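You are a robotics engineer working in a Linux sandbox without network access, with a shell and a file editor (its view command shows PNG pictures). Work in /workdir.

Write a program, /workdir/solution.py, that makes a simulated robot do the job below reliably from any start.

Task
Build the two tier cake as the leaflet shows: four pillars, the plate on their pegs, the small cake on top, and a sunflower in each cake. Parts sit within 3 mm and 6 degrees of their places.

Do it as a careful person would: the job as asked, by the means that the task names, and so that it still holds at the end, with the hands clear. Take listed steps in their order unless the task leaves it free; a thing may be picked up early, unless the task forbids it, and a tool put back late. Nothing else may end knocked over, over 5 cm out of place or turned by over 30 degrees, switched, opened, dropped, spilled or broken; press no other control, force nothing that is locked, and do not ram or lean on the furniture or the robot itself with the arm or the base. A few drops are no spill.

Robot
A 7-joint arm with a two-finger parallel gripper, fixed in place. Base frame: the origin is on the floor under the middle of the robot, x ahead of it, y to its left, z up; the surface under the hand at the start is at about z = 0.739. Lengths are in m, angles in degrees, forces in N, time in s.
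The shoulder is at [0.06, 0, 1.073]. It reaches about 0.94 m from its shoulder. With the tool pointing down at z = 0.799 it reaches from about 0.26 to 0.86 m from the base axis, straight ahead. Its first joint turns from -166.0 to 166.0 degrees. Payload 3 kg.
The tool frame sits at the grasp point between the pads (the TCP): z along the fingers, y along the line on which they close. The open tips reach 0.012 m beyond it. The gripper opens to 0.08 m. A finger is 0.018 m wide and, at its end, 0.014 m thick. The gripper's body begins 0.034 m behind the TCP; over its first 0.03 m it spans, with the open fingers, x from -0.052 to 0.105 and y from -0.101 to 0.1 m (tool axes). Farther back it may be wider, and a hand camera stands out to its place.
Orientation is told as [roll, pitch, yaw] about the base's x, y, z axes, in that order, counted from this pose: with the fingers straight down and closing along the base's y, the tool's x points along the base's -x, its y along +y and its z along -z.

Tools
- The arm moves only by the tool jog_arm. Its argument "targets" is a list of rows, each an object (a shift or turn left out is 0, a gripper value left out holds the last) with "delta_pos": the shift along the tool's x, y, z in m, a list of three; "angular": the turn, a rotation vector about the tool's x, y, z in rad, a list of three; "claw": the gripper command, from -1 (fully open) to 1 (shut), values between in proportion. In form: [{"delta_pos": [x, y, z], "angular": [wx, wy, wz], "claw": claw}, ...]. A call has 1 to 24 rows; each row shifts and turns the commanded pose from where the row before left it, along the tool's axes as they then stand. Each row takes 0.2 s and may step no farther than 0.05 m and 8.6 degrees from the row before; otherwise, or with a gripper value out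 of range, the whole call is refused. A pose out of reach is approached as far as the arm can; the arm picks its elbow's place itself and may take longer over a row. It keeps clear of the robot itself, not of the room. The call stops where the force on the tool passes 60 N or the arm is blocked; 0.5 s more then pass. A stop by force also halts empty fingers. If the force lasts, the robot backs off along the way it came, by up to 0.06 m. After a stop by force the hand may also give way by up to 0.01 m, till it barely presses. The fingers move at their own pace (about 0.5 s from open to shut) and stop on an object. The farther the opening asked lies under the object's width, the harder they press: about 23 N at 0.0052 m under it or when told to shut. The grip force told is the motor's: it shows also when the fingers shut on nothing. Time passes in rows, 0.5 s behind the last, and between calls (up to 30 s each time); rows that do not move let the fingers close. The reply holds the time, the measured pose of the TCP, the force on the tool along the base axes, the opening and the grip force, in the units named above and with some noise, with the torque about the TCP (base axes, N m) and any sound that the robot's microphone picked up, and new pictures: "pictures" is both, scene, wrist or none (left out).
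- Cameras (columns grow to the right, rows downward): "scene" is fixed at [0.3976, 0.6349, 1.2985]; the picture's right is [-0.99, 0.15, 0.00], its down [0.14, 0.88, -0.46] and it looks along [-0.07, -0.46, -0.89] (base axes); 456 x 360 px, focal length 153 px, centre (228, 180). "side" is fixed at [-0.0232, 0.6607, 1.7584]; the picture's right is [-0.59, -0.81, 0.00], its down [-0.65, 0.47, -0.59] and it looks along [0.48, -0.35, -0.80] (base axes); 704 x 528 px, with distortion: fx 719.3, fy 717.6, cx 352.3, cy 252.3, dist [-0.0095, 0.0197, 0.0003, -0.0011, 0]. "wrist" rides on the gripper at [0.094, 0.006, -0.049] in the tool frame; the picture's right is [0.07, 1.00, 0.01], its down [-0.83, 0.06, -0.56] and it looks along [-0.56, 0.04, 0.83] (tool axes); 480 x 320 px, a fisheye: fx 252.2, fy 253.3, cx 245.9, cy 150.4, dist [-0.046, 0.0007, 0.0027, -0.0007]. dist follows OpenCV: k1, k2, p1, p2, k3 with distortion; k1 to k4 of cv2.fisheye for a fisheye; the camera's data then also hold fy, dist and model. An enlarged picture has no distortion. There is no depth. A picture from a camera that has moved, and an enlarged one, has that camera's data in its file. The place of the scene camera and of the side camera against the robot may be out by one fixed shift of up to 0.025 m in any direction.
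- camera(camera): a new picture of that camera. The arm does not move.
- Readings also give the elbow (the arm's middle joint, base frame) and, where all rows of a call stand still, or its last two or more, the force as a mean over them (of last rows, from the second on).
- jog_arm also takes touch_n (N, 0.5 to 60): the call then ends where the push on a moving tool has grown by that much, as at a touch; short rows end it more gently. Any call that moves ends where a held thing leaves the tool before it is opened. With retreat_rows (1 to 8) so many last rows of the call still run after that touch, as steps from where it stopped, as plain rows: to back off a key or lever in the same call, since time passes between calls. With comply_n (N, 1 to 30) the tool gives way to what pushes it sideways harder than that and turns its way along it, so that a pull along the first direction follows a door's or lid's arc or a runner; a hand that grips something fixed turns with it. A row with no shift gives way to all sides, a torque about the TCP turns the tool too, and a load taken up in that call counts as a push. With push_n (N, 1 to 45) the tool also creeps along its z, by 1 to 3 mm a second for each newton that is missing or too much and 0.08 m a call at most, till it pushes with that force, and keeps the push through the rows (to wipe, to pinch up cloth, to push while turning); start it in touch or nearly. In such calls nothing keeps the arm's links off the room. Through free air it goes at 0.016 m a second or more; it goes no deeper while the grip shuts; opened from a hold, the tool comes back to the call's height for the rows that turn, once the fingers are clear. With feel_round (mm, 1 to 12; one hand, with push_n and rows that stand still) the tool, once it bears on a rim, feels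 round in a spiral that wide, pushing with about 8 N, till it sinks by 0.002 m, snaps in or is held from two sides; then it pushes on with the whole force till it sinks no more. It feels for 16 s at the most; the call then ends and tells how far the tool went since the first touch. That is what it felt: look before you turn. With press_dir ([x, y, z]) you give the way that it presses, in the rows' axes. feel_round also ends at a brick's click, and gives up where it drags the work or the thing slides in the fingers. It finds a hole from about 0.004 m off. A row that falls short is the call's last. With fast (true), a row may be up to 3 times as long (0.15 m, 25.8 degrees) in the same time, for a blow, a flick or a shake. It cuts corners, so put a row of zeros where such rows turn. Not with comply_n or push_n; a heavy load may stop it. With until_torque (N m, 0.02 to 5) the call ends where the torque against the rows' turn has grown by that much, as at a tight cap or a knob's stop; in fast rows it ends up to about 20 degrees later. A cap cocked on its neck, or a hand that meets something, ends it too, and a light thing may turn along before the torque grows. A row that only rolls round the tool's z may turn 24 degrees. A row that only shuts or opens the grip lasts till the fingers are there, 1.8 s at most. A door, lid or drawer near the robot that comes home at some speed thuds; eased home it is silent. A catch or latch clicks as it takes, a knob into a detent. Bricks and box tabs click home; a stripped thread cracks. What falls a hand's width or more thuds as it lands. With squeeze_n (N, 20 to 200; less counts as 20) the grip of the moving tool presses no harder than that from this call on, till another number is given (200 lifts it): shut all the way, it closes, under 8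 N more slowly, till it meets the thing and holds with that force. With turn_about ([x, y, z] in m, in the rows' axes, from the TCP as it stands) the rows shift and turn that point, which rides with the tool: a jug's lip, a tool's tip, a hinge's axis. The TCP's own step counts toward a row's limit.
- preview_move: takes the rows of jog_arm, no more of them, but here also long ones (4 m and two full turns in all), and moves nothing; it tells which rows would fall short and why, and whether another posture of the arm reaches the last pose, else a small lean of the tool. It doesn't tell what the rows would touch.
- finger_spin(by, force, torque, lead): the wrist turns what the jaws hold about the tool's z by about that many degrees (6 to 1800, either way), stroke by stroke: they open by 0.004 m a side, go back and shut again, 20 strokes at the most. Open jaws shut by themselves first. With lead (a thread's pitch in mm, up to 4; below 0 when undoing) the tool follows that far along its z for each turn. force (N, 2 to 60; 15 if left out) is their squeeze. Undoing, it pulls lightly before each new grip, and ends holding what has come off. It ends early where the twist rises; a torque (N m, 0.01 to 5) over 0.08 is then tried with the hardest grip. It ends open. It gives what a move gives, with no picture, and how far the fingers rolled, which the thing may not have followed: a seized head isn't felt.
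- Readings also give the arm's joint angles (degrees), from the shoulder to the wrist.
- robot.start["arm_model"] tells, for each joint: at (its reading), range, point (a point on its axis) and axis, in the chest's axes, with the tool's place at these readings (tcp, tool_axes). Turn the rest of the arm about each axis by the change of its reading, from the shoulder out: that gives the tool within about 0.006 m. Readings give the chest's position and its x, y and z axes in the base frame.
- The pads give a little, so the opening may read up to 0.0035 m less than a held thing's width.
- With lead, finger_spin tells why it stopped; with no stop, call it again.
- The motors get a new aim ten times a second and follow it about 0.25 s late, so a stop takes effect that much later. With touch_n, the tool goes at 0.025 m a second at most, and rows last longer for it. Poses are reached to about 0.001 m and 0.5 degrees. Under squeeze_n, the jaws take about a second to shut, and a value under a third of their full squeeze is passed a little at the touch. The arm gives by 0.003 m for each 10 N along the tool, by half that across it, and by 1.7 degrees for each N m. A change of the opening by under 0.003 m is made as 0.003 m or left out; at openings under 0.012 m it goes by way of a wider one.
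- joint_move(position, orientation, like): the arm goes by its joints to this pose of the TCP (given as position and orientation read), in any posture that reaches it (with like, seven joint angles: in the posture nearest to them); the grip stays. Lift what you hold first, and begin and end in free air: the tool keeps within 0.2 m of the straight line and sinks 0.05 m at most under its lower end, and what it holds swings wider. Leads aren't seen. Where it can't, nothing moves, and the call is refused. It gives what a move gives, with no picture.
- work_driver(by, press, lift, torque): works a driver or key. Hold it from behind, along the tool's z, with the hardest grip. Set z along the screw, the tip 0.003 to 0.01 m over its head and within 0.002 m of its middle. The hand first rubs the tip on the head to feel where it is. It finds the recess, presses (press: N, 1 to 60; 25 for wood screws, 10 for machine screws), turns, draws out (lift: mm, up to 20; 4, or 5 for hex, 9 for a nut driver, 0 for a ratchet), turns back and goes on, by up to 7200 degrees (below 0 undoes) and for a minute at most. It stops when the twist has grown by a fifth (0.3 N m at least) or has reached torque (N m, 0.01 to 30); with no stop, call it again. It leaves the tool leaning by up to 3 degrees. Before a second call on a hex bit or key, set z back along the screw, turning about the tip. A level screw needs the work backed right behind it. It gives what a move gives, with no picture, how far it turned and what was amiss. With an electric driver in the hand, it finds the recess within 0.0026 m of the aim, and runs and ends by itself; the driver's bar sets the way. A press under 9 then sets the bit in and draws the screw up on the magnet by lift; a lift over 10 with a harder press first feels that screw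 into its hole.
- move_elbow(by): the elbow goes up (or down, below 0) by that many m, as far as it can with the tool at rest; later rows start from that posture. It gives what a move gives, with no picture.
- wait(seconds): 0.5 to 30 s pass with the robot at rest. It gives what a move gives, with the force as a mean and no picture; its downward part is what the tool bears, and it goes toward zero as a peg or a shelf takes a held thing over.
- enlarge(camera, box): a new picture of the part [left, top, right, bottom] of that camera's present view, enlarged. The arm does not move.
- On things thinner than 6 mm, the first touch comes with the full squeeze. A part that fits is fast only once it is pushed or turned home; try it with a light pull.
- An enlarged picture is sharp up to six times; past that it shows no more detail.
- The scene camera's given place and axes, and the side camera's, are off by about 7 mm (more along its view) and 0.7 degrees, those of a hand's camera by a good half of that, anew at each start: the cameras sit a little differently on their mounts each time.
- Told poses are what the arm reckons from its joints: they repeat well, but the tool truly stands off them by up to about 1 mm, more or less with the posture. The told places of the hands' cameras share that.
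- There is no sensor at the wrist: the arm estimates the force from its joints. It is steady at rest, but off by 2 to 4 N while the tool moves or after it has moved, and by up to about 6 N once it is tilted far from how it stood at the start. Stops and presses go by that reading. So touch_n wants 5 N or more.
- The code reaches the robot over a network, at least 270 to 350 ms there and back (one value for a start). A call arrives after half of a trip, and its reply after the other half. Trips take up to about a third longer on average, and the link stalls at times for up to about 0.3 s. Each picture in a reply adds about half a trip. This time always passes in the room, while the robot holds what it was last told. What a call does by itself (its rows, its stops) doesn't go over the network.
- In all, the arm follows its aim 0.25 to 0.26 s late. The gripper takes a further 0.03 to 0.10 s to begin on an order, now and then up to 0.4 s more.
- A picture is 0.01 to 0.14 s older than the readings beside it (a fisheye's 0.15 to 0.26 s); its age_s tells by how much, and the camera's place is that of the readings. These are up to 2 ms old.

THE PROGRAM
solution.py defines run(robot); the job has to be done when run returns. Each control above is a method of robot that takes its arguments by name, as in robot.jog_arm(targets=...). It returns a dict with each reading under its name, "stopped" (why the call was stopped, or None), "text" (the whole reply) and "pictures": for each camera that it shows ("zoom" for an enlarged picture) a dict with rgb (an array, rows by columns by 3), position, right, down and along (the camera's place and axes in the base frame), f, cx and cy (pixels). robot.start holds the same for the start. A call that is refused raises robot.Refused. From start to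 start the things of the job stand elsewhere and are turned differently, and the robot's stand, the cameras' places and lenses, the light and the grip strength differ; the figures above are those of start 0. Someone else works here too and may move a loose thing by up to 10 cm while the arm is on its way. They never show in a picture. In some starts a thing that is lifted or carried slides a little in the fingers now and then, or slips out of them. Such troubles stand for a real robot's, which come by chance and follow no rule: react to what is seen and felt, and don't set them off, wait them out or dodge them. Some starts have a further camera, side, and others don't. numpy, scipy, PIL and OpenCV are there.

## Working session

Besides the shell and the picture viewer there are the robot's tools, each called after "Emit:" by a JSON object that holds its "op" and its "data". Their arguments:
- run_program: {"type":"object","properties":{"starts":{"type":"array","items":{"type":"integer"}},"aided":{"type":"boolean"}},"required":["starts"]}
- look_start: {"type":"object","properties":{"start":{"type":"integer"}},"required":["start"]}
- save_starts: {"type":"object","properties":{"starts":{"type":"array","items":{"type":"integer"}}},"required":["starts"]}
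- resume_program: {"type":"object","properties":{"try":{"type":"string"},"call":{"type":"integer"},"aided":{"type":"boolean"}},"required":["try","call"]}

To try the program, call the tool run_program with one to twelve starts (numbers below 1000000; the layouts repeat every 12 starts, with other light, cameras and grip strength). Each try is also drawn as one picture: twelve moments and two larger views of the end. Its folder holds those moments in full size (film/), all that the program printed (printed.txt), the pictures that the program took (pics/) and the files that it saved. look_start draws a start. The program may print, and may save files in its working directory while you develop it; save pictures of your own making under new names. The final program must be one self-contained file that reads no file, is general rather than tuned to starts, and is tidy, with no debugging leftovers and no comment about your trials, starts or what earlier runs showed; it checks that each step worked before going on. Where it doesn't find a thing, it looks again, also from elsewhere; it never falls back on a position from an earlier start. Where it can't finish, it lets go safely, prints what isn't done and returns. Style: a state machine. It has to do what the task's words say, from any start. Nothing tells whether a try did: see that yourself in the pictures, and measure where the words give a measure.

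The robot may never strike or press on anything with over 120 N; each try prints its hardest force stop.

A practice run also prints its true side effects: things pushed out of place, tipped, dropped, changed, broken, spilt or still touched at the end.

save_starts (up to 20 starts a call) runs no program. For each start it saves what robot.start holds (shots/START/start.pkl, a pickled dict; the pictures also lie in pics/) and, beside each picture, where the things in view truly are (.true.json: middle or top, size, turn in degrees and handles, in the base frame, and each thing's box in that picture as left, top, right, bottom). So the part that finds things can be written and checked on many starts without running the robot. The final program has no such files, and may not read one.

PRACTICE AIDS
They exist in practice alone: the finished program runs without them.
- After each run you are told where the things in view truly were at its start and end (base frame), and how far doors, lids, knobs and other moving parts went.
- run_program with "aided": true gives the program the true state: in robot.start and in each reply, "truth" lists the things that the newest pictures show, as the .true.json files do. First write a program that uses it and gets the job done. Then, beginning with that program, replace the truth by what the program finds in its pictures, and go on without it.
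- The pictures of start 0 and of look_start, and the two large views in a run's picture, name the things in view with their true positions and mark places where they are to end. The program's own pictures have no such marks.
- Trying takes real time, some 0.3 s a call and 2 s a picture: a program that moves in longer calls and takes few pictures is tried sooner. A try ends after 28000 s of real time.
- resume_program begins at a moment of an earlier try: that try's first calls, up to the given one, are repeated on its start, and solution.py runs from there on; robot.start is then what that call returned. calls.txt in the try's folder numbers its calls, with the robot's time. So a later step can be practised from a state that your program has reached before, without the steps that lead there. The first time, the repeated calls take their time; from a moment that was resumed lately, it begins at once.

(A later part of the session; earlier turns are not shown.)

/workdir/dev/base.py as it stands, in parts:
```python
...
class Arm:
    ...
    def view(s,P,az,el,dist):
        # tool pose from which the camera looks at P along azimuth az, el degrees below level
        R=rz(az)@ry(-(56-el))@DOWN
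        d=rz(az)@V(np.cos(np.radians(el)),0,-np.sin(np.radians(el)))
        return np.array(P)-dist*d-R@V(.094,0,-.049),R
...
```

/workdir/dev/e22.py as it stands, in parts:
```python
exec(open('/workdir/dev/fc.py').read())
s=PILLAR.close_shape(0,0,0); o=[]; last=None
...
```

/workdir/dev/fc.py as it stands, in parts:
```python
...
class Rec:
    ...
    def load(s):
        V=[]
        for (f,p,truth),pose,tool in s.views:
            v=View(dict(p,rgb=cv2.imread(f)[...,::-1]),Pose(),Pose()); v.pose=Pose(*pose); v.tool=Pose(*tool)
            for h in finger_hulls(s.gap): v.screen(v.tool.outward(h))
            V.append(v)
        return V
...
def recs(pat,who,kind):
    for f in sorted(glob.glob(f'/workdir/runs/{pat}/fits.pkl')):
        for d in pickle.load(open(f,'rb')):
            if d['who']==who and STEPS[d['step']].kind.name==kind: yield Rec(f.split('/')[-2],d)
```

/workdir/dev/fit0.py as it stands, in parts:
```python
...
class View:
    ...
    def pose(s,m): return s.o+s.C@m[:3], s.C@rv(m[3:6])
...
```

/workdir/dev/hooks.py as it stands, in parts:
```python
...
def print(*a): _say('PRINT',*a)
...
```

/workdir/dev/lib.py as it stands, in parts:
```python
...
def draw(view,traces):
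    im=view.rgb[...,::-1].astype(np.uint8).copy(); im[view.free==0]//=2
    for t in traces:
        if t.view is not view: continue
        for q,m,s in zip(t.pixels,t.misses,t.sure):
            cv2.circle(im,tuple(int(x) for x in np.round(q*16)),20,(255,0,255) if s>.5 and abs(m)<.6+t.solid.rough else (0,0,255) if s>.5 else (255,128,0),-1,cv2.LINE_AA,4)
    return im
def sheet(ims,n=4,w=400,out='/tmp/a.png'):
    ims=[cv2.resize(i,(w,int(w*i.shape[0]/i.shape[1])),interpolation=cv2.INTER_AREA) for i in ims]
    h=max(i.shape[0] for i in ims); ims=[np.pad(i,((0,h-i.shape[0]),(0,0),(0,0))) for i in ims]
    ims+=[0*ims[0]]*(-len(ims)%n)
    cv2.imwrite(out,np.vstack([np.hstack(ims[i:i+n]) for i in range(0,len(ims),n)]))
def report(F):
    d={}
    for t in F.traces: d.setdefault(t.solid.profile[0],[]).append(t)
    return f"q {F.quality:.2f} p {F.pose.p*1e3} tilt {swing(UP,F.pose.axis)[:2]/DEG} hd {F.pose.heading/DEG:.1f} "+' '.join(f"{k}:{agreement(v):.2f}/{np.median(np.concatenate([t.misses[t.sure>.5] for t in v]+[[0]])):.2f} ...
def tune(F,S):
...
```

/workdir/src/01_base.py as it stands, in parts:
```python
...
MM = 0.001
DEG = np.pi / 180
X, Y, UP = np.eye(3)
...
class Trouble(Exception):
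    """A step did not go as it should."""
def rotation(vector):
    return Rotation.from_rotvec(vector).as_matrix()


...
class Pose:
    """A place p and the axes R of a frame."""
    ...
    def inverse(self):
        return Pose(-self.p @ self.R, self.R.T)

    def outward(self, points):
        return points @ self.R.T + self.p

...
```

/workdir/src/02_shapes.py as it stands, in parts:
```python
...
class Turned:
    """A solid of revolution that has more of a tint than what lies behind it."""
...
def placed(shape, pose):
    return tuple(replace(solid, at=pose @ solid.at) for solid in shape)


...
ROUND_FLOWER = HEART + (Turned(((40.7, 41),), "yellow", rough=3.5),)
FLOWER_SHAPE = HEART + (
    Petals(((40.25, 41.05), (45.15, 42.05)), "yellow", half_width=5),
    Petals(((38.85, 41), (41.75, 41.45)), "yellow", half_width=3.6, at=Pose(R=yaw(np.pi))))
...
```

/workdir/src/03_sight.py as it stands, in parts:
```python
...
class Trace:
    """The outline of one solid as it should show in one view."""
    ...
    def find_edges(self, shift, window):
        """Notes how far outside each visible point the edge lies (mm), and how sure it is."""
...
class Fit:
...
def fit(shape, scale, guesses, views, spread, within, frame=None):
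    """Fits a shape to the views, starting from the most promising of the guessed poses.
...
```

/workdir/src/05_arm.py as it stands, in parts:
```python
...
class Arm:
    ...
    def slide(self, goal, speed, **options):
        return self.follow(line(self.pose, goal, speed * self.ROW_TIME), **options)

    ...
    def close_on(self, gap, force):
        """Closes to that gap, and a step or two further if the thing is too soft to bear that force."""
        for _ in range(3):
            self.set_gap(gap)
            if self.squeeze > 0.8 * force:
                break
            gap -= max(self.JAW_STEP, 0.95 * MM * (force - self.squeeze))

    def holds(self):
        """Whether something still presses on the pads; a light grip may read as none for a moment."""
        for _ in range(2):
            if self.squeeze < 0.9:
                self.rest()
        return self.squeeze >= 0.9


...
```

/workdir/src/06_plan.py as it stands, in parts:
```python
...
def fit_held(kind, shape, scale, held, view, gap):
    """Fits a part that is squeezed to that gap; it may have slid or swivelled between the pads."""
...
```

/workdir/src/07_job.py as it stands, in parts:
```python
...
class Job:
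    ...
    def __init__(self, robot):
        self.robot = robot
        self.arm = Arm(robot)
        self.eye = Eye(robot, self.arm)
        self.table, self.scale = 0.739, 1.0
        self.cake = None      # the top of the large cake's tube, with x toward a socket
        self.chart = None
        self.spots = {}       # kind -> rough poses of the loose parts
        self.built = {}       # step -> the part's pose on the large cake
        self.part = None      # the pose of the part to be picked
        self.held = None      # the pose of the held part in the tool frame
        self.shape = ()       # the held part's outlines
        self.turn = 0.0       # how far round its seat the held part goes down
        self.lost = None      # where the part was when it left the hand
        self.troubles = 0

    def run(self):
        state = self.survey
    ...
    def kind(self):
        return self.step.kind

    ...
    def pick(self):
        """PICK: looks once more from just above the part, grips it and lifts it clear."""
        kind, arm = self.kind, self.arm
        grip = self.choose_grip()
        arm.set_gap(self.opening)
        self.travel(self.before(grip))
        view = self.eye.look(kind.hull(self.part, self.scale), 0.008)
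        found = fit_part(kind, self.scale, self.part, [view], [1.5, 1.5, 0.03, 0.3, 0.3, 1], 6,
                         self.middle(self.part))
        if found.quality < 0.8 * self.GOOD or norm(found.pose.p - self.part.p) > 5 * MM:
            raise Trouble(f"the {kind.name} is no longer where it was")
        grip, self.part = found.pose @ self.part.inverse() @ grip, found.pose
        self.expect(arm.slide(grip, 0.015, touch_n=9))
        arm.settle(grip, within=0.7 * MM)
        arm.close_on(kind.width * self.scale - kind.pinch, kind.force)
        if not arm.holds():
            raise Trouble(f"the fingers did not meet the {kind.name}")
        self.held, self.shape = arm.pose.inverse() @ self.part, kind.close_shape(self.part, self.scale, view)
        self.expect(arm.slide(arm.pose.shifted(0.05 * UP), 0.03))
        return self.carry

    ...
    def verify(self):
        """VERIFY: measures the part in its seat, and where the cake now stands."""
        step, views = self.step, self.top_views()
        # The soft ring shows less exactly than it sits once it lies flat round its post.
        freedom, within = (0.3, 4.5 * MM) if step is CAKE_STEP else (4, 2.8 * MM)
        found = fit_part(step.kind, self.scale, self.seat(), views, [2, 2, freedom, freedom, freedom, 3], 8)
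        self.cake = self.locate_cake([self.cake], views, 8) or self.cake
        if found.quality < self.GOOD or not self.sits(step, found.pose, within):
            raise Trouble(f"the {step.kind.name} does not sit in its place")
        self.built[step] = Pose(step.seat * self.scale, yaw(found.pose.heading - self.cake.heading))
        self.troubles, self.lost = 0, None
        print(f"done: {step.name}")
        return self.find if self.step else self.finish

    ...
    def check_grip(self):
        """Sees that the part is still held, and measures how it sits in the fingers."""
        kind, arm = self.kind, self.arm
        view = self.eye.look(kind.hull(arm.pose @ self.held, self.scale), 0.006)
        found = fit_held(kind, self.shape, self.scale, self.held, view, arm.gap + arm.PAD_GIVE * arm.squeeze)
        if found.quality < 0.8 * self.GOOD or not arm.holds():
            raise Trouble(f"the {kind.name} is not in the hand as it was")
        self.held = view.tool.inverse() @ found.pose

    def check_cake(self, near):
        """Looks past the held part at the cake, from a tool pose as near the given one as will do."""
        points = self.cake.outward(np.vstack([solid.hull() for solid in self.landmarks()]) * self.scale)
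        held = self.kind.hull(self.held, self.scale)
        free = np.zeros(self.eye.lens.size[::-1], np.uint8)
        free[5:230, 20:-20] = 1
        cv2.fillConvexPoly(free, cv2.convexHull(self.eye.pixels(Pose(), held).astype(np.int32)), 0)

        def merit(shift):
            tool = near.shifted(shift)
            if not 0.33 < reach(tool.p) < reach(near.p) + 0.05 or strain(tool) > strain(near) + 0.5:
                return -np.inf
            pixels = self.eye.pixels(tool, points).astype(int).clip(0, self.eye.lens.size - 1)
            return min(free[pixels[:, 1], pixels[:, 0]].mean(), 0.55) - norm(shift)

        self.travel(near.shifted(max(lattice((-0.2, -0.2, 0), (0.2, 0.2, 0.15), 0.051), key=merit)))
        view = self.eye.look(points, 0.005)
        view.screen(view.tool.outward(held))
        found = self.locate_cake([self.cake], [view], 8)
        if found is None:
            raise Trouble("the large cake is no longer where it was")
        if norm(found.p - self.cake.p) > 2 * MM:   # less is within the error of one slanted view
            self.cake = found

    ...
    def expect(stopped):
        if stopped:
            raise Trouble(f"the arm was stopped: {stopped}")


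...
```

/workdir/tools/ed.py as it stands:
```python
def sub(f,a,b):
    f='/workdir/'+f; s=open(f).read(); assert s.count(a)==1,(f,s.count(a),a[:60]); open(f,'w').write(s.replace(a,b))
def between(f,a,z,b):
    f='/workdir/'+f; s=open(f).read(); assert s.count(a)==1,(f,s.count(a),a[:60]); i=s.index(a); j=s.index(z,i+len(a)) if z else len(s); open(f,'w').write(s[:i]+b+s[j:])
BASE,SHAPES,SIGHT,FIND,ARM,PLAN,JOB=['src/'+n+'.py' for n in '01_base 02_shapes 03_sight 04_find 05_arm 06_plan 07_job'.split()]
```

```bash
cd /workdir && ls; ls dev tools; cat tools/ed.py; cat dev/hooks.py; cat mr; ls runs 2>/dev/null | head -3; ls -d */ | head -30
```

```text
dev
mk
mr
pics
runs
shots
solution.py
src
start0
tools
dev:
base.py
cache.py
col.py
d1.py
d10.py
d11.py
d12.py
d13.py
d14.py
d2.py
d3.py
d4.py
d5.py
d6.py
d7.py
d8.py
d9.py
e1.py
e10.py
e11.py
e12.py
e13.py
e14.py
e15.py
e16.py
e17.py
e18.py
e19.py
e2.py
e20.py
e21.py
e22.py
e23.py
e24.py
e3.py
e4.py
e5.py
e6.py
e7.py
e8.py
e9.py
fc.py
fit0.py
hooks.py
lib.py
prof.py
prof2.py
replay.py
smoke.py
sw.py
sweeps.pkl
t1.py
t2.py
t3.py
t4.py
t5.py

tools:
chart.py
closes.py
creep.py
drops.py
ed.py
lg
mont.py
res.py
show.py
slides.py
summ.py
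def sub(f,a,b):
    f='/workdir/'+f; s=open(f).read(); assert s.count(a)==1,(f,s.count(a),a[:60]); open(f,'w').write(s.replace(a,b))
def between(f,a,z,b):
    f='/workdir/'+f; s=open(f).read(); assert s.count(a)==1,(f,s.count(a),a[:60]); i=s.index(a); j=s.index(z,i+len(a)) if z else len(s); open(f,'w').write(s[:i]+b+s[j:])
BASE,SHAPES,SIGHT,FIND,ARM,PLAN,JOB=['src/'+n+'.py' for n in '01_base 02_shapes 03_sight 04_find 05_arm 06_plan 07_job'.split()]


# ======================= DEV HOOKS =======================
import pickle as _pk, time as _time, traceback as _tb
np.set_printoptions(precision=2,suppress=True,linewidth=250)
_LOG=[]; _CLK=[0.]; _TRUTH={}
def _say(*a): _LOG.append('%6.1f '%_CLK[0]+' '.join(str(x) for x in a))
_print=print
def print(*a): _say('PRINT',*a)
class _Rec:
    def __init__(s,r): s.r=r; s.start=r.start; s.Refused=r.Refused; s.tape=[('start',None,s.strip(r.start))]; s.truth(r.start)
    def strip(s,r): return dict(r,pictures={k:{a:b for a,b in p.items() if a!='rgb'} for k,p in r.get('pictures',{}).items()})
    def truth(s,r):
        for t in r.get('truth') or []:
            L=_TRUTH.setdefault(t['name'],[]); c=np.array(t['centre'])
            if not any(norm(c-x)<.0016 for x in L):
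                L.append(c)
                if _CLK[0]>0: _say('    true',t['name'],t['centre'],'yaw',t['yaw'],'tilt',t['tilt'],t['foot_top_z'])
    def __getattr__(s,n):
        def call(**k):
            r=getattr(s.r,n)(**k); s.tape.append((n,k,s.strip(r))); _CLK[0]=r.get('clock',_CLK[0])
            if 'position' in r:
                extra=[l for l in r['text'].split('\n') if l.split(':')[0] not in('clock','position','orientation','wrist_force','moment','finger_gap','gripper_force','joint angles','elbow','chest position','chest axes','mean force','stops so far',"joints allow a turn about the tool's z of")]
                _say(' #%d'%(len(s.tape)-1),n[:4],len(k.get('targets',[])),{a:b for a,b in k.items() if a not in('targets','position','orientation','like')} or '',r['position'],r['orientation'],'F',r['wrist_force'],'gap',r['finger_gap'],r['gripper_force'],(r['stopped'] or '')[:60],[e for e in extra if not e.startswith('stopped')] or '','j%d,%d'%(r['joint angles'][0],r['joint angles'][2]))
            elif n=='preview_move' and 'short' in r['text']: _say('  preview',r['text'][:200])
            s.truth(r); return r
        return call
def _report(F):
    d={}
    for t in F.traces: d.setdefault(t.solid.profile[0][0],[]).append(t)
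    return f"q {F.quality:.2f} p {F.pose.p*1e3} tilt {swing(UP,F.pose.axis)[:2]/DEG} hd {F.pose.heading/DEG:.1f} "+' '.join(f"{k}:{agreement(v):.2f}/{sum(len(t.sure) for t in v)}" for k,v in d.items())
_fit=fit; _NF=[0]; _ONFIT=[]; _GF=[]
def fit(shape,scale,guesses,views,*a,**k):
    import sys
    F=_fit(shape,scale,guesses,views,*a,**k); _NF[0]+=1; who=sys._getframe(1).f_code.co_name.replace('fit_held','check_grip')
    if who=='fit_part': who=sys._getframe(3).f_code.co_name
    if not views[0].squash: _say('  fit%d'%_NF[0],who,_report(F),'moved',(F.pose.p-guesses[0].p)*1e3)
    if who=='check_grip': _GF.append((F.error,_NF[0],views[0].squash,F.quality))
    for f in _ONFIT: f(_NF[0],who,F,(shape,scale,guesses,views)+a,k)
    return F
_fp=fit_part
def fit_part(*a):
    n=_NF[0]; F=_fp(*a)
    if _NF[0]>n+1: _say('  dented',_report(F))
    return F
def _wrap(name):
    f=getattr(Job,name)
    def g(s,*a,**k):
        if name!='check_grip':
            _say('STATE',name,s.step and s.step.name,'call',len(s.robot.tape)-1)
            if name in('find','carry','insert','release','pick','verify','recover'):
                d={k:v for k,v in s.__dict__.items() if k not in('robot','arm','eye','chart','spots','built','survey','shape')}; d['_ang']=s.shape and getattr(s.shape[-1],'angles',())
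                _SNAP[len(s.robot.tape)-1]=(name,_flat(d),_flat({k.name:v for k,v in s.spots.items()}),_flat({STEPS.index(k):v for k,v in s.built.items()}),_flat(s.eye.mount),_flat(s.eye.bracket),s.chart and s.chart.fixtures)
        r=f(s,*a,**k)
        if name=='calibrate': _say('  CAL',s.cake.p*1e3,s.cake.heading/DEG,'S %.4f'%s.scale,'table %.4f'%s.table,s.eye.mount.p*1e3,rotation_vector(s.eye.mount.R)/DEG)
        if name=='sweep':
            for kk,sp in s.spots.items(): _say('  SPOTS',kk.name,[(p.p*1e3).round().astype(int).tolist() for p in sp])
        if name=='check_grip' and s.held: _say('  held',s.held.p*1e3,'axis',s.held.axis[:2]/DEG,'tcp in part',s.held.inverse().p*1e3/s.scale,'err %.2f fit%d sq %.3f q %.2f'%min(_GF),'%d/%d'%(_GF.index(min(_GF)),len(_GF))); _GF.clear()
        return r
    g.__name__=name; setattr(Job,name,g)
_SNAP={}
def _flat(x): return ('P',x.p,x.R) if isinstance(x,Pose) else {k:_flat(v) for k,v in x.items()} if isinstance(x,dict) else [_flat(v) for v in x] if isinstance(x,list) else x
def _full(x): return Pose(x[1],x[2]) if isinstance(x,tuple) and len(x)==3 and isinstance(x[0],str) else {k:_full(v) for k,v in x.items()} if isinstance(x,dict) else [_full(v) for v in x] if isinstance(x,list) else x
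for _n,_f in list(vars(Job).items()):
    if _n=='check_grip' or (callable(_f) and (_f.__doc__ or '').split(':')[0].isupper()): _wrap(_n)
def _resume(rec,blob):
    name,d,spots,built,mount,bracket,fix=_pk.loads(__import__('zlib').decompress(blob))
    rec.start=rec.wait(seconds=.5)
    j=Job(rec); j.__dict__.update(_full(d)); j.spots={k:_full(spots[k.name]) for k in(FLOWER,PILLAR,PLATE,SMALL_CAKE)}
    j.built={STEPS[k]:_full(v) for k,v in built.items()}; j.eye.mount=_full(mount); j.eye.bracket=_full(bracket)
    j.chart=Chart([],j.table,j.scale); j.chart.fixtures=fix; j.survey=getattr(j,name)
    j.shape=j.kind.shape+(replace(ICING,angles=j._ang),) if getattr(j,'_ang',0) else j.kind.shape
    return j
_START=Job
def run(robot):
    rec=_Rec(robot)
    try: _START(rec).run()
    except StopIteration: pass
    except Exception: _say('CRASH',_tb.format_exc())
    finally:
        if not hasattr(type(robot),'offline_tape'):
            open('log.txt','w').write('\n'.join(_LOG)+'\n'); _pk.dump(rec.tape,open('tape.pkl','wb')); _pk.dump(_SNAP,open('snap.pkl','wb'))
#!/bin/bash
# mr run call [extra.py]: solution.py that resumes at a state of an earlier run
cd /workdir; python - $1 $2 <<'P'
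import pickle,sys,zlib
b=zlib.compress(pickle.dumps(pickle.load(open(f'runs/{sys.argv[1]}/snap.pkl','rb'))[int(sys.argv[2])]))
open('/tmp/res.py','w').write(f'\n_START=lambda rec:_resume(rec,{b!r})\n')
P
shift 2; ./mk /tmp/res.py "$@"
002_start8
004_start0
005_start0
dev/
pics/
runs/
shots/
src/
start0/
tools/
```

View /workdir/start0/pics/000_side.png

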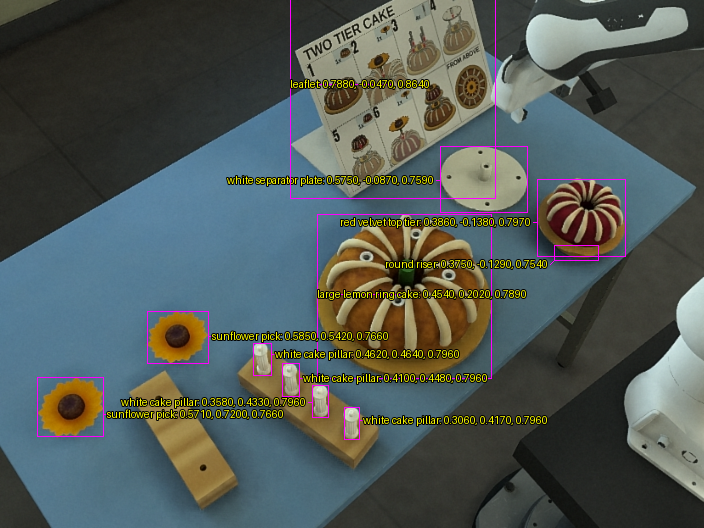

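```bash
cd /workdir && cat dev/smoke.py dev/sw.py dev/fc.py dev/cache.py tools/show.py tools/res.py tools/lg; ls runs | tail -40
```

```text
import sys; sys.path.insert(0,'/workdir/dev')
from replay import *
for D in sys.argv[1:]:
    m=replay('/workdir/runs/'+D,code=current())
    print(D,'\n'.join(l[:900] for l in m._LOG if 'PRINT' in l or 'CRASH' in l))
import sys; sys.path.insert(0,'/workdir/dev'); exec(open('/workdir/dev/lib.py').read())
D=pickle.load(open('/workdir/dev/sweeps.pkl','rb'))
def views(s):
    out=[]
    for p,free in D[s][0]:
        v=View(p,Pose(),Pose()); v.free=free; out.append(v)
    return out
import sys; exec(open('/workdir/dev/lib.py').read())
NAME={'sunflower':'sunflower pick','pillar':'white cake pillar','plate':'white separator plate','small cake':'red velvet top tier'}
class Rec:
    def __init__(s,run,d):
        s.__dict__.update(d); s.run=run; s.kind=STEPS[s.step].kind
        for k in('guess','found','cake'): setattr(s,k,d[k] and Pose(*d[k]))
    def load(s):
        V=[]
        for (f,p,truth),pose,tool in s.views:
            v=View(dict(p,rgb=cv2.imread(f)[...,::-1]),Pose(),Pose()); v.pose=Pose(*pose); v.tool=Pose(*tool)
            for h in finger_hulls(s.gap): v.screen(v.tool.outward(h))
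            V.append(v)
        return V
    def truth(s,pose=None):
        c=(pose or s.found).outward(UP*s.kind.height*s.scale/2)
        L=[t for t in s.views[-1][0][2] or [] if t['name']==NAME[s.kind.name]]
        if not L: return None
        t=min(L,key=lambda t:norm(c-t['centre'])); return dict(t,err=(c-t['centre'])*1e3)
def recs(pat,who,kind):
    for f in sorted(glob.glob(f'/workdir/runs/{pat}/fits.pkl')):
        for d in pickle.load(open(f,'rb')):
            if d['who']==who and STEPS[d['step']].kind.name==kind: yield Rec(f.split('/')[-2],d)
# cache.py run ... : keeps the arguments of a run's fits
import sys; sys.path.insert(0,'/workdir/dev')
from replay import *
for D in sys.argv[1:]:
    m=module(open(f'/workdir/runs/{D}/solution.py').read()); T=Tape(f'/workdir/runs/{D}'); out=[]; J=[]
    _look=m.Eye.look
    def look(s,*a,**k):
        v=_look(s,*a,**k); v.src=(T.files[T.k-1],list(T.t[T.i][2]['pictures'].values())[0],T.t[T.i][2].get('truth')); return v
    m.Eye.look=look; m._START=lambda r:(J.append(m.Job(r)),J[0])[1]
    P=lambda p:p and (p.p,p.R)
    def on(n,who,F,a,k):
        j=J[0]
        if (who=='check_grip' or a[3][0].squash) and out and out[-1]['views'][0][0][0]==a[3][0].src[0]: return
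        out.append(dict(n=n,who=who,step=m.STEPS.index(j.step),scale=a[1],guess=P(a[2][0]),found=P(F.pose),q=F.quality,gap=j.arm.gap,squeeze=j.arm.squeeze,cake=P(j.cake),t=m._CLK[0],
            built={m.STEPS.index(s):P(p) for s,p in j.built.items()},views=[(v.src,P(v.pose),P(v.tool)) for v in a[3]]))
        if j.troubles>5: raise StopIteration
    m._ONFIT.append(on); m.run(T); pickle.dump(out,open(f'/workdir/runs/{D}/fits.pkl','wb'))
# show.py run:fit,fit,... run:fit ...  -> /tmp/a.png
import sys; sys.path.insert(0,'/workdir/dev'); exec(open('/workdir/dev/lib.py').read())
from replay import *
ims=[]
for a in sys.argv[1:]:
    D,ns=a.split(':'); ns=[int(n) for n in ns.split(',')]
    def on(n,who,F,args,k):
        if n in ns:
            for v in args[3]: im=draw(v,F.traces); cv2.putText(im,f'{D} {n} {who} {F.quality:.2f}',(5,20),0,.6,(0,255,0),2); ims.append(im)
        if n>=max(ns): raise StopIteration
    replay('/workdir/runs/'+D,on)
n=min(4,len(ims)) if len(ims)!=6 else 3; sheet(ims,n,min(720,1520//n))
import glob,sys,re
for D in sorted(glob.glob('/workdir/runs/'+sys.argv[1]+'_*'),key=lambda d:int(d.split('start')[1])):
    L=open(D+'/log.txt').read().split('\n')
    print(D.split('/')[-1],'|'.join(' '.join(l.split()).replace('PRINT ','')[:110] for l in L if ('PRINT' in l and 'PRINT done' not in l) or 'CRASH' in l))
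#!/bin/bash
# lg run [from-pattern] [to-pattern]
sed -n "/${2:-CAL}/,\${p;/${3:-ZZZ}/q}" /workdir/runs/$1/log.txt | sed -E "s/ wait 0 .* gap/ w/; s/stopped in row ([0-9]+): the held thing left.*/LEFT r\1/; s/stopped in row ([0-9]+): the force on the tool changed.*/TOUCH r\1/; s/\{'touch_n': ([0-9]+)\}/t\1/; s/ +j-?[0-9]+,-?[0-9]+$//; s/\['stops so.*N'\]//; s/, / /g; s/  +/ /g; s/ jog_//" | awk '/ w /{printf " |%s %s",$4,$5; next}{printf "\n%s",substr($0,1,170)}END{print ""}'
037_start82
038_start80
039_start61
039_start78
040_start69
040_start73
040_start74
040_start76
040_start78
040_start80
040_start81
040_start83
040_start84
040_start85
040_start86
040_start87
041_start65
041_start69
041_start74
041_start82
041_start83
041_start85
041_start86
041_start87
042_start60
042_start65
042_start69
042_start73
042_start74
042_start82
042_start85
042_start86
043_start60
043_start65
043_start69
043_start73
043_start74
043_start82
043_start85
043_start86
```

```bash
cd /workdir && cat > /tmp/e.py <<'E'
exec(open('/workdir/tools/ed.py').read())
between(JOB,"        found = fit_held(kind, self.shape,","\n    def check_cake",'''        for shape in (self.shape, kind.shape):   # a seat hides some of the details
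            found = fit_held(kind, shape, self.scale, self.held, view, arm.gap + arm.PAD_GIVE * arm.squeeze)
            if found.quality > 0.8 * self.GOOD and arm.holds():
                self.held = view.tool.inverse() @ found.pose
                return
        raise Trouble(f"the {kind.name} is not in the hand as it was")
''')
sub(ARM,"            gap -= max(self.JAW_STEP, 0.95 * MM * (force - self.squeeze))\n","            gap = max(self.JAW_STEP, gap - max(self.JAW_STEP, 0.95 * MM * (force - self.squeeze)))\n")
sub(JOB,"        self.troubles = 0\n\n    def run","        self.tried = []       # the grips that have been tried in this step\n        self.troubles = 0\n\n    def run")
sub(JOB,"        self.expect(arm.slide(grip, 0.015, touch_n=9))\n","        self.tried.append(grip)\n        self.expect(arm.slide(grip, 0.015, touch_n=9))\n")
sub(JOB,"self.troubles, self.lost = 0, None","self.troubles, self.lost, self.tried = 0, None, []")
E
python /tmp/e.py; cat dev/lib.py; tools/lg 040_start69 'not in the hand' 'ZZZ' | grep -v '^ *[0-9.]* #' | head -40
```

```text
import glob, pickle, sys, time, os
for _f in sorted(glob.glob('/workdir/src/*.py')): exec(compile(open(_f).read(),_f,'exec'))
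np.set_printoptions(precision=2,suppress=True,linewidth=200)
def load(f,mount=Pose()):
    p=pickle.load(open(f,'rb')); v=View(p,mount,Pose()); v.tool=Pose(p['tool_p'],p['tool_R']); v.truth=p.get('truth'); return v
def draw(view,traces):
    im=view.rgb[...,::-1].astype(np.uint8).copy(); im[view.free==0]//=2
    for t in traces:
        if t.view is not view: continue
        for q,m,s in zip(t.pixels,t.misses,t.sure):
            cv2.circle(im,tuple(int(x) for x in np.round(q*16)),20,(255,0,255) if s>.5 and abs(m)<.6+t.solid.rough else (0,0,255) if s>.5 else (255,128,0),-1,cv2.LINE_AA,4)
    return im
def sheet(ims,n=4,w=400,out='/tmp/a.png'):
    ims=[cv2.resize(i,(w,int(w*i.shape[0]/i.shape[1])),interpolation=cv2.INTER_AREA) for i in ims]
    h=max(i.shape[0] for i in ims); ims=[np.pad(i,((0,h-i.shape[0]),(0,0),(0,0))) for i in ims]
    ims+=[0*ims[0]]*(-len(ims)%n)
    cv2.imwrite(out,np.vstack([np.hstack(ims[i:i+n]) for i in range(0,len(ims),n)]))
def report(F):
    d={}
    for t in F.traces: d.setdefault(t.solid.profile[0],[]).append(t)
    return f"q {F.quality:.2f} p {F.pose.p*1e3} tilt {swing(UP,F.pose.axis)[:2]/DEG} hd {F.pose.heading/DEG:.1f} "+' '.join(f"{k}:{agreement(v):.2f}/{np.median(np.concatenate([t.misses[t.sure>.5] for t in v]+[[0]])):.2f}" for k,v in d.items())
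def tune(F,S):
    d={}
    for t in F.traces: d.setdefault(t.solid.profile,[]).append(t)
    for prof,ts in d.items():
        A=[];b=[]
        pr=np.array(prof,float)
        for t in ts:
            fr=F.pose@Pose(t.solid.at.p*S,t.solid.at.R); k=t.sure>.6
            P=fr.inward(t.points[k])/S*1e3; N=t.normals[k]@fr.R; r=norm(P[:,:2]); nr=(N[:,:2]*P[:,:2]).sum(1)/r
            j=norm(np.c_[r,P[:,2]][:,None]-pr).argmin(1); a=np.zeros((len(r),len(pr),2)); a[np.arange(len(r)),j]=np.c_[nr,N[:,2]]
            A.append(a.reshape(len(r),2*len(pr))); b.append(t.misses[k]/S)
        A=np.vstack(A); b=np.concatenate(b); w=np.ones(len(b))
        for i in range(20):
            x=np.linalg.solve((A.T*w)@A+.3*np.eye(A.shape[1]),(A.T*w)@b); w=1/(1+((b-A@x)/(.2+ts[0].solid.rough))**2)
        print('   ',[(round(float(u),2),round(float(v),2),int(n)) for (u,v),n in zip(pr+x.reshape(-1,2),(A[:,::2]!=0).sum(0))],'mad %.2f'%np.median(abs(b-A@x)))
```

```bash
cd /workdir && for r in 042_start69 042_start82 043_start60 043_start73; do echo == $r; grep -E 'true sunflower|PRINT|STATE' runs/$r/log.txt | tail -6 | cut -c1-150; done; python tools/show.py 040_start69:74,75
```

```text
== 042_start69
  36.2     true sunflower pick [0.572, 0.208, 0.942] yaw -123.0 tilt 1 [0.916, 0.968]
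  44.2     true sunflower pick [0.377, 0.479, 0.816] yaw -109.0 tilt 1 [0.79, 0.842]
  45.4     true sunflower pick [0.378, 0.479, 0.809] yaw -109.0 tilt 1 [0.783, 0.835]
  52.4     true sunflower pick [0.571, 0.209, 0.94] yaw -125.0 tilt 1 [0.914, 0.965]
  57.1     true sunflower pick [0.467, 0.287, 0.773] yaw -165.0 tilt 149 [0.722, 0.824]
  58.5     true sunflower pick [0.468, 0.285, 0.772] yaw -163.0 tilt 152 [0.724, 0.819]
== 042_start82
  51.0     true sunflower pick [0.566, 0.221, 0.941] yaw 160.0 tilt 0 [0.915, 0.968]
  58.0     true sunflower pick [0.508, 0.613, 0.942] yaw 171.0 tilt 0 [0.916, 0.969]
  78.3     true sunflower pick [0.507, 0.614, 0.943] yaw 167.0 tilt 0 [0.916, 0.969]
  81.4     true sunflower pick [0.48, 0.675, 0.815] yaw 169.0 tilt 1 [0.788, 0.841]
  87.6     true sunflower pick [0.553, 0.465, 0.805] yaw -163.0 tilt 86 [0.753, 0.857]
  88.9     true sunflower pick [0.534, 0.512, 0.777] yaw -156.0 tilt 144 [0.728, 0.827]
== 043_start60
  14.8     true sunflower pick [0.651, 0.603, 0.766] yaw 53.0 tilt 180 [0.739, 0.793]
== 043_start73
  17.4     true sunflower pick [-0.061, 0.852, 0.771] yaw -136.0 tilt 180 [0.746, 0.796]
```

View /tmp/a.png

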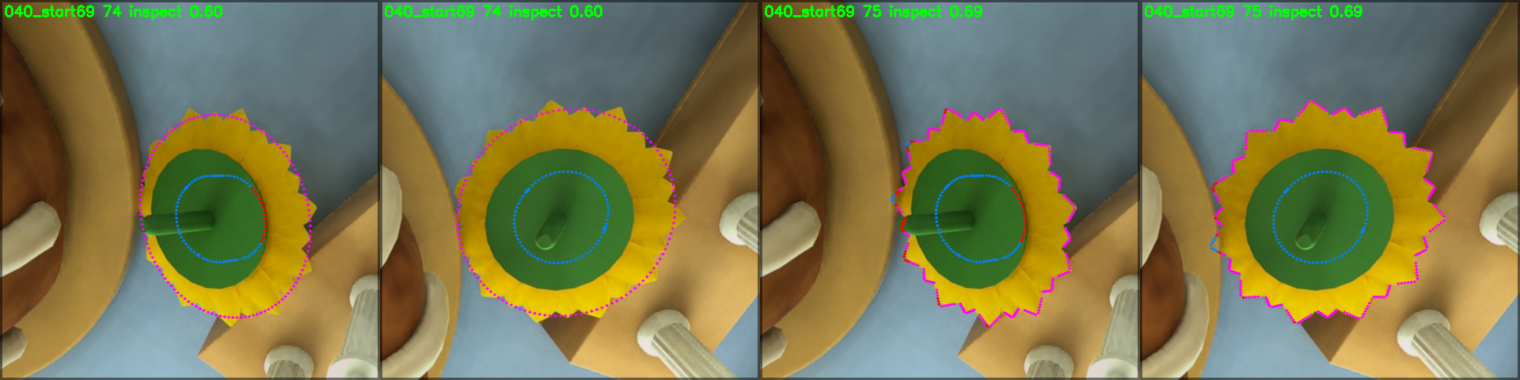

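```bash
cd /workdir && grep -E 'true sunflower|PRINT|STATE|SPOTS sun| fit7[0-9] ' runs/040_start69/log.txt | cut -c1-190 | head -48; cat dev/d14.py; grep -E 'true sunflower|#' runs/043_start60/log.txt | cut -c1-150 | head -20
```

```text
   0.0 STATE survey sunflower in the large cake call 1
  18.9 STATE calibrate sunflower in the large cake call 13
  66.4 STATE sweep sunflower in the large cake call 40
 125.1   SPOTS sunflower [[375, 477, 738], [693, 579, 738]]
 125.1 STATE find sunflower in the large cake call 80
 145.9 STATE pick sunflower in the large cake call 86
 169.5     true sunflower pick [0.376, 0.477, 0.813] yaw -104.0 tilt 0 [0.787, 0.838]
 169.5 STATE carry sunflower in the large cake call 97
 175.8     true sunflower pick [0.513, 0.319, 0.811] yaw 124.0 tilt 147 [0.762, 0.859]
 177.2     true sunflower pick [0.512, 0.282, 0.772] yaw 146.0 tilt 149 [0.722, 0.823]
 178.5 PRINT carry: the arm was stopped: stopped in row 15: the held thing left the tool; the commanded pose is now the measured one
 178.5 STATE recover sunflower in the large cake call 103
 186.8 STATE sweep sunflower in the large cake call 108
 251.7   SPOTS sunflower [[515, 331, 874], [510, 288, 724], [504, 273, 756], [693, 579, 738]]
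 251.7 STATE find sunflower in the large cake call 151
 283.4   fit74 inspect q 0.60 p [512.76 310.1  724.67] tilt [30.21 -2.41] hd 0.1 17.1:0.00/164 40.7:0.98/250 moved [ 2.76  6.13 -3.05]
 283.4   fit75 inspect q 0.69 p [512.59 310.27 723.98] tilt [30.45 -1.61] hd 11.4 17.1:0.00/165 40.25:0.84/264 38.85:0.95/264 moved [-0.17  0.17 -0.69]
 283.4 STATE pick sunflower in the large cake call 163
 302.1 PRINT pick: the arm was stopped: stopped in row 24: the force on the tool changed by as much as was asked; the commanded pose now lies on the row's line, as far along as the tool got
 302.1 STATE recover sunflower in the large cake call 170
 307.4 STATE sweep sunflower in the large cake call 173
 376.4   SPOTS sunflower [[515, 331, 874], [510, 288, 724], [501, 270, 756], [693, 579, 738]]
 376.4 STATE find sunflower in the large cake call 217
 406.0 STATE pick sunflower in the large cake call 229
 427.0 PRINT pick: the arm was stopped: stopped in row 24: the force on the tool changed by as much as was asked; the commanded pose now lies on the row's line, as far along as the tool got
 427.0 STATE recover sunflower in the large cake call 237
 432.4 STATE sweep sunflower in the large cake call 240
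 503.7   SPOTS sunflower [[515, 331, 874], [510, 288, 724], [501, 270, 756], [693, 579, 738]]
 503.7 STATE find sunflower in the large cake call 284
 533.6 STATE pick sunflower in the large cake call 296
 554.4     true sunflower pick [0.512, 0.284, 0.772] yaw 145.0 tilt 151 [0.723, 0.821]
 554.4 PRINT pick: the arm was stopped: stopped in row 24: the force on the tool changed by as much as was asked; the commanded pose now lies on the row's line, as far along as the tool got
 554.4 STATE recover sunflower in the large cake call 304
 559.8 STATE sweep sunflower in the large cake call 307
 632.5   SPOTS sunflower [[515, 331, 874], [510, 288, 724], [693, 579, 738]]
 632.5 STATE find sunflower in the large cake call 352
 661.9 STATE pick sunflower in the large cake call 364
 680.0 PRINT pick: the arm was stopped: stopped in row 24: the force on the tool changed by as much as was asked; the commanded pose now lies on the row's line, as far along as the tool got
 680.0 STATE recover sunflower in the large cake call 371
 685.5 STATE sweep sunflower in the large cake call 374
 759.5   SPOTS sunflower [[515, 331, 874], [510, 288, 724], [693, 579, 738]]
 759.5 STATE find sunflower in the large cake call 420
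 789.9 STATE pick sunflower in the large cake call 432
 807.4 PRINT pick: the arm was stopped: stopped in row 24: the force on the tool changed by as much as was asked; the commanded pose now lies on the row's line, as far along as the tool got
 807.4 STATE recover sunflower in the large cake call 439
 812.8 STATE sweep sunflower in the large cake call 442
 882.9   SPOTS sunflower [[515, 331, 874], [510, 288, 724], [501, 270, 756], [693, 579, 738]]
 882.9 STATE find sunflower in the large cake call 486

def _things(rec,name):
    out=[]
    for e in rec.tape[::-1]:
        for t in e[2].get('truth') or []:
            if t['name'].startswith(name) and not any(norm(np.array(t['centre'])[:2]-u['centre'][:2])<.09 for u in out): out.append(t)
    return out
class _Exp:
    def __init__(s,rec): s.rec=rec; s.arm=Arm(rec)
    def near(s): 
        return min([t for t in s.rec.tape[-1][2]['truth'] if t['name'].startswith('sunfl')] or [dict(centre=[0,0,0],tilt=-1)],key=lambda t:norm(s.arm.pose.p-t['centre']))
    def run(s):
        a=s.arm; F=sorted(_things(s.rec,'sunfl'),key=lambda t:reach(np.array(t['centre'])))
        t=F[0]; S=np.ptp(t['foot_top_z'])/.0525; w=34.2*MM*S
        def grip(t):
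            foot=np.array([*t['centre'][:2],t['foot_top_z'][0]]); return from_stance(bearing(foot),reach(foot),foot[2]+42.5*MM*S+12*MM)
        a.set_gap(w+12*MM)
        for rep in range(2):
            a.follow(route(a.pose,Job.before(grip(t)),(1.0,0)[rep],.045)); s.rec.camera(camera='wrist'); t=s.near()
        g=grip(t); a.slide(g,.02,touch_n=9); a.settle(g,within=.7*MM)
        a.close_on(w-9*MM,14); g=a.pose; z0=a.pose.p[2]-s.near()['centre'][2]; o=['F%.1f'%a.squeeze]
        a.slide(g.shifted(.05*UP),.03); A=a.pose; B=from_stance(bearing(g.p)-.6,.55,.97,twist=.3)
        for k in range(21):
            a.rest(); t=s.near(); o.append('%.0f/%.0f'%((a.pose.p[2]-t['centre'][2]-z0)/MM+.01,a.squeeze))
            if not a.holds() or k==20: break
            a.follow(route(a.pose,(B,A)[k%2],.97,.022))
        _say('EXP',*o,'tilt',t['tilt'])
_START=_Exp
   2.1  #1 jog_ 3 {'squeeze_n': 20} [0.271, 0.4129, 1.027] [0.0, 0.0, 0.0] F [0.0, 0.0, 0.0] gap 0.0468 0.0   j61,1
   3.5  #2 wait 0 {'seconds': 0.5} [0.271, 0.4129, 1.027] [0.0, 0.0, 0.0] F [0.1, 0.1, 0.0] gap 0.0468 0.1   j61,1
   7.5  #3 jog_ 16  [0.5856, 0.5414, 0.865] [0.0, 0.2, 46.0] F [0.3, 1.1, 1.0] gap 0.0468 0.0   j46,-1
   9.8  #5 jog_ 4  [0.5851, 0.5418, 0.8651] [0.3, -0.2, 45.9] F [0.6, 0.4, 0.4] gap 0.0468 0.0   j46,0
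  14.8  #7 jog_ 18 {'touch_n': 9} [0.5855, 0.5425, 0.7947] [-0.1, -0.1, 45.9] F [1.3, -0.7, 0.6] gap 0.0468 0.1   j46,0
  14.8     true sunflower pick [0.651, 0.603, 0.766] yaw 53.0 tilt 180 [0.739, 0.793]
  16.4  #8 jog_ 4  [0.5846, 0.5417, 0.7943] [-0.1, -0.1, 45.9] F [0.9, -1.0, 0.1] gap 0.0468 0.0   j46,0
  18.5  #9 jog_ 3 {'squeeze_n': 20} [0.5846, 0.5417, 0.7943] [-0.1, -0.1, 45.9] F [0.9, -0.8, 0.0] gap 0.0257 0.0   j46,0
  19.9  #10 wait 0 {'seconds': 0.5} [0.5846, 0.5417, 0.7943] [-0.1, -0.1, 45.9] F [0.9, -0.9, 0.1] gap 0.0257 0.0   j46,0
  21.6  #11 jog_ 3 {'squeeze_n': 20} [0.5846, 0.5417, 0.7943] [-0.1, -0.1, 45.9] F [0.9, -0.9, 0.1] gap 0.0127 0.0   j46,0
  23.0  #12 wait 0 {'seconds': 0.5} [0.5846, 0.5417, 0.7943] [-0.1, -0.1, 45.9] F [0.9, -0.9, 0.1] gap 0.0127 0.0   j46,0
  24.8  #13 jog_ 3 {'squeeze_n': 20} [0.5846, 0.5417, 0.7943] [-0.1, -0.1, 45.9] F [1.0, -0.9, 0.0] gap 0.0 0.0   j46,0
  26.2  #14 wait 0 {'seconds': 0.5} [0.5846, 0.5417, 0.7943] [-0.1, -0.1, 45.9] F [1.0, -0.9, 0.1] gap 0.0 0.0   j46,0
  28.9  #15 jog_ 9  [0.5844, 0.5416, 0.8448] [-0.1, -0.1, 45.9] F [1.7, -0.8, 1.3] gap 0.0 0.1   j46,0
  30.2  #16 wait 0 {'seconds': 0.5} [0.5845, 0.5416, 0.8448] [-0.1, -0.1, 45.9] F [1.7, -0.7, 1.3] gap 0.0 0.0   j46,0
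  31.7  #17 wait 0 {'seconds': 0.5} [0.5845, 0.5416, 0.8448] [-0.1, -0.1, 45.9] F [1.6, -0.7, 1.2] gap 0.0 0.1   j46,0
  33.0  #18 wait 0 {'seconds': 0.5} [0.5845, 0.5416, 0.8448] [-0.1, -0.1, 45.9] F [1.7, -0.8, 1.3] gap 0.0 0.1   j46,0
```

```bash
cd /workdir && cat > dev/e25.py <<'E'
exec(open('/workdir/dev/fc.py').read())
FLIP=Pose(51.3*MM*UP,rotation(np.pi*X))
def shapes(prof):
    BACK=(Turned(prof,"green"),)
    ST=(Turned(((4,18),(4,48),(2.5,51.3)),"leaf",contrary=1.),)
    return BACK+placed(FLOWER_SHAPE[1:],FLIP), BACK+placed(ROUND_FLOWER[1:],FLIP), ST
ims=[]
for r in recs('040_start69','inspect','sunflower'):
    if r.n<74 or r.q<.65: continue
    V=r.load(); full,rnd,ST=shapes(((26,12.5),(26,13.5),(4,18),(4,48),(2.5,51.3)))
    g=r.found@Pose(82*MM*UP,rotation(np.pi*X))@FLIP.inverse()
    F=fit(full,r.scale,[g],V,[5,5,5,5,5,2],3,Pose(g.p)); print(r.n,r.scale,report(F)); tune(Fit(F.pose,0,[t for t in F.traces if t.solid.tint=='green']),r.scale)
    print(F.pose.outward(25.6*MM*UP*r.scale),F.pose.tilt/DEG)
    tr=[Trace(ST[0],F.pose,r.scale,v).find_edges(np.zeros(2),2.) for v in V]
    if len(ims)<2: ims+=[draw(v,F.traces+tr) for v in V]
sheet(ims,2,700)
E
python dev/e25.py
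```

```text
75 0.9728708697032882 q 0.74 p [511.45 294.73 750.81] tilt [30.72 -1.39] hd 11.5 (26, 12.5):0.25/0.36 (40.25, 41.05):0.89/-0.08 (38.85, 41):0.95/-0.07
    [(26.53, 13.86, 74), (27.57, 14.68, 50), (4.0, 18.0, 0), (3.92, 47.73, 13), (2.54, 51.69, 15)] mad 0.27
[0.51 0.28 0.77] 30.75290265856643
156 0.9728708697032882 q 0.75 p [511.94 294.87 750.25] tilt [28.92 -4.39] hd 10.4 (26, 12.5):0.21/0.68 (40.25, 41.05):0.91/-0.10 (38.85, 41):0.98/-0.09
    [(26.66, 13.91, 77), (27.64, 14.98, 67), (4.0, 18.0, 0), (4.05, 47.96, 12), (2.42, 51.44, 12)] mad 0.26
[0.51 0.28 0.77] 29.250101279921747
176 0.9728708697032882 q 0.75 p [511.94 294.87 750.25] tilt [28.92 -4.39] hd 10.4 (26, 12.5):0.21/0.68 (40.25, 41.05):0.91/-0.10 (38.85, 41):0.98/-0.09
    [(26.66, 13.91, 77), (27.64, 14.98, 67), (4.0, 18.0, 0), (4.05, 47.96, 12), (2.42, 51.44, 12)] mad 0.26
[0.51 0.28 0.77] 29.250099620899025
239 0.9728708697032882 q 0.76 p [512.04 294.87 750.06] tilt [28.9  -4.34] hd 10.2 (26, 12.5):0.23/0.64 (40.25, 41.05):0.91/-0.10 (38.85, 41):0.98/-0.09
    [(26.64, 13.93, 77), (27.62, 15.0, 66), (4.0, 18.0, 0), (4.08, 47.95, 13), (2.38, 51.47, 12)] mad 0.24
[0.51 0.28 0.77] 29.223149737519282
259 0.9728708697032882 q 0.76 p [512.04 294.87 750.06] tilt [28.9  -4.34] hd 10.2 (26, 12.5):0.23/0.64 (40.25, 41.05):0.91/-0.10 (38.85, 41):0.98/-0.09
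    [(26.64, 13.93, 77), (27.62, 15.0, 66), (4.0, 18.0, 0), (4.08, 47.95, 13), (2.38, 51.47, 12)] mad 0.24
[0.51 0.28 0.77] 29.223148194869104
322 0.9728708697032882 q 0.76 p [513.29 296.2  749.93] tilt [28.71 -4.19] hd 10.3 (26, 12.5):0.23/0.69 (40.25, 41.05):0.93/-0.09 (38.85, 41):0.98/-0.07
    [(26.64, 13.92, 77), (27.64, 15.02, 66), (4.0, 18.0, 0), (4.09, 47.91, 12), (2.4, 51.48, 12)] mad 0.26
[0.51 0.28 0.77] 29.01230852074463
342 0.9728708697032882 q 0.76 p [513.29 296.2  749.93] tilt [28.71 -4.19] hd 10.3 (26, 12.5):0.23/0.69 (40.25, 41.05):0.93/-0.09 (38.85, 41):0.98/-0.07
    [(26.64, 13.92, 77), (27.64, 15.02, 66), (4.0, 18.0, 0), (4.09, 47.91, 12), (2.4, 51.48, 12)] mad 0.26
[0.51 0.28 0.77] 29.012306913439215
423 0.9728708697032882 q 0.76 p [513.81 295.93 749.5 ] tilt [28.19 -3.88] hd 9.6 (26, 12.5):0.25/0.60 (40.25, 41.05):0.91/-0.09 (38.85, 41):0.98/-0.08
    [(26.64, 13.95, 79), (27.66, 14.9, 61), (4.0, 18.0, 0), (4.04, 47.96, 14), (2.43, 51.41, 11)] mad 0.27
[0.51 0.28 0.77] 28.458598949869753
443 0.9728708697032882 q 0.76 p [513.81 295.93 749.5 ] tilt [28.19 -3.88] hd 9.6 (26, 12.5):0.25/0.60 (40.25, 41.05):0.91/-0.09 (38.85, 41):0.98/-0.08
    [(26.64, 13.95, 79), (27.66, 14.9, 61), (4.0, 18.0, 0), (4.04, 47.96, 14), (2.43, 51.41, 11)] mad 0.27
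[0.51 0.28 0.77] 28.45860227655479
```

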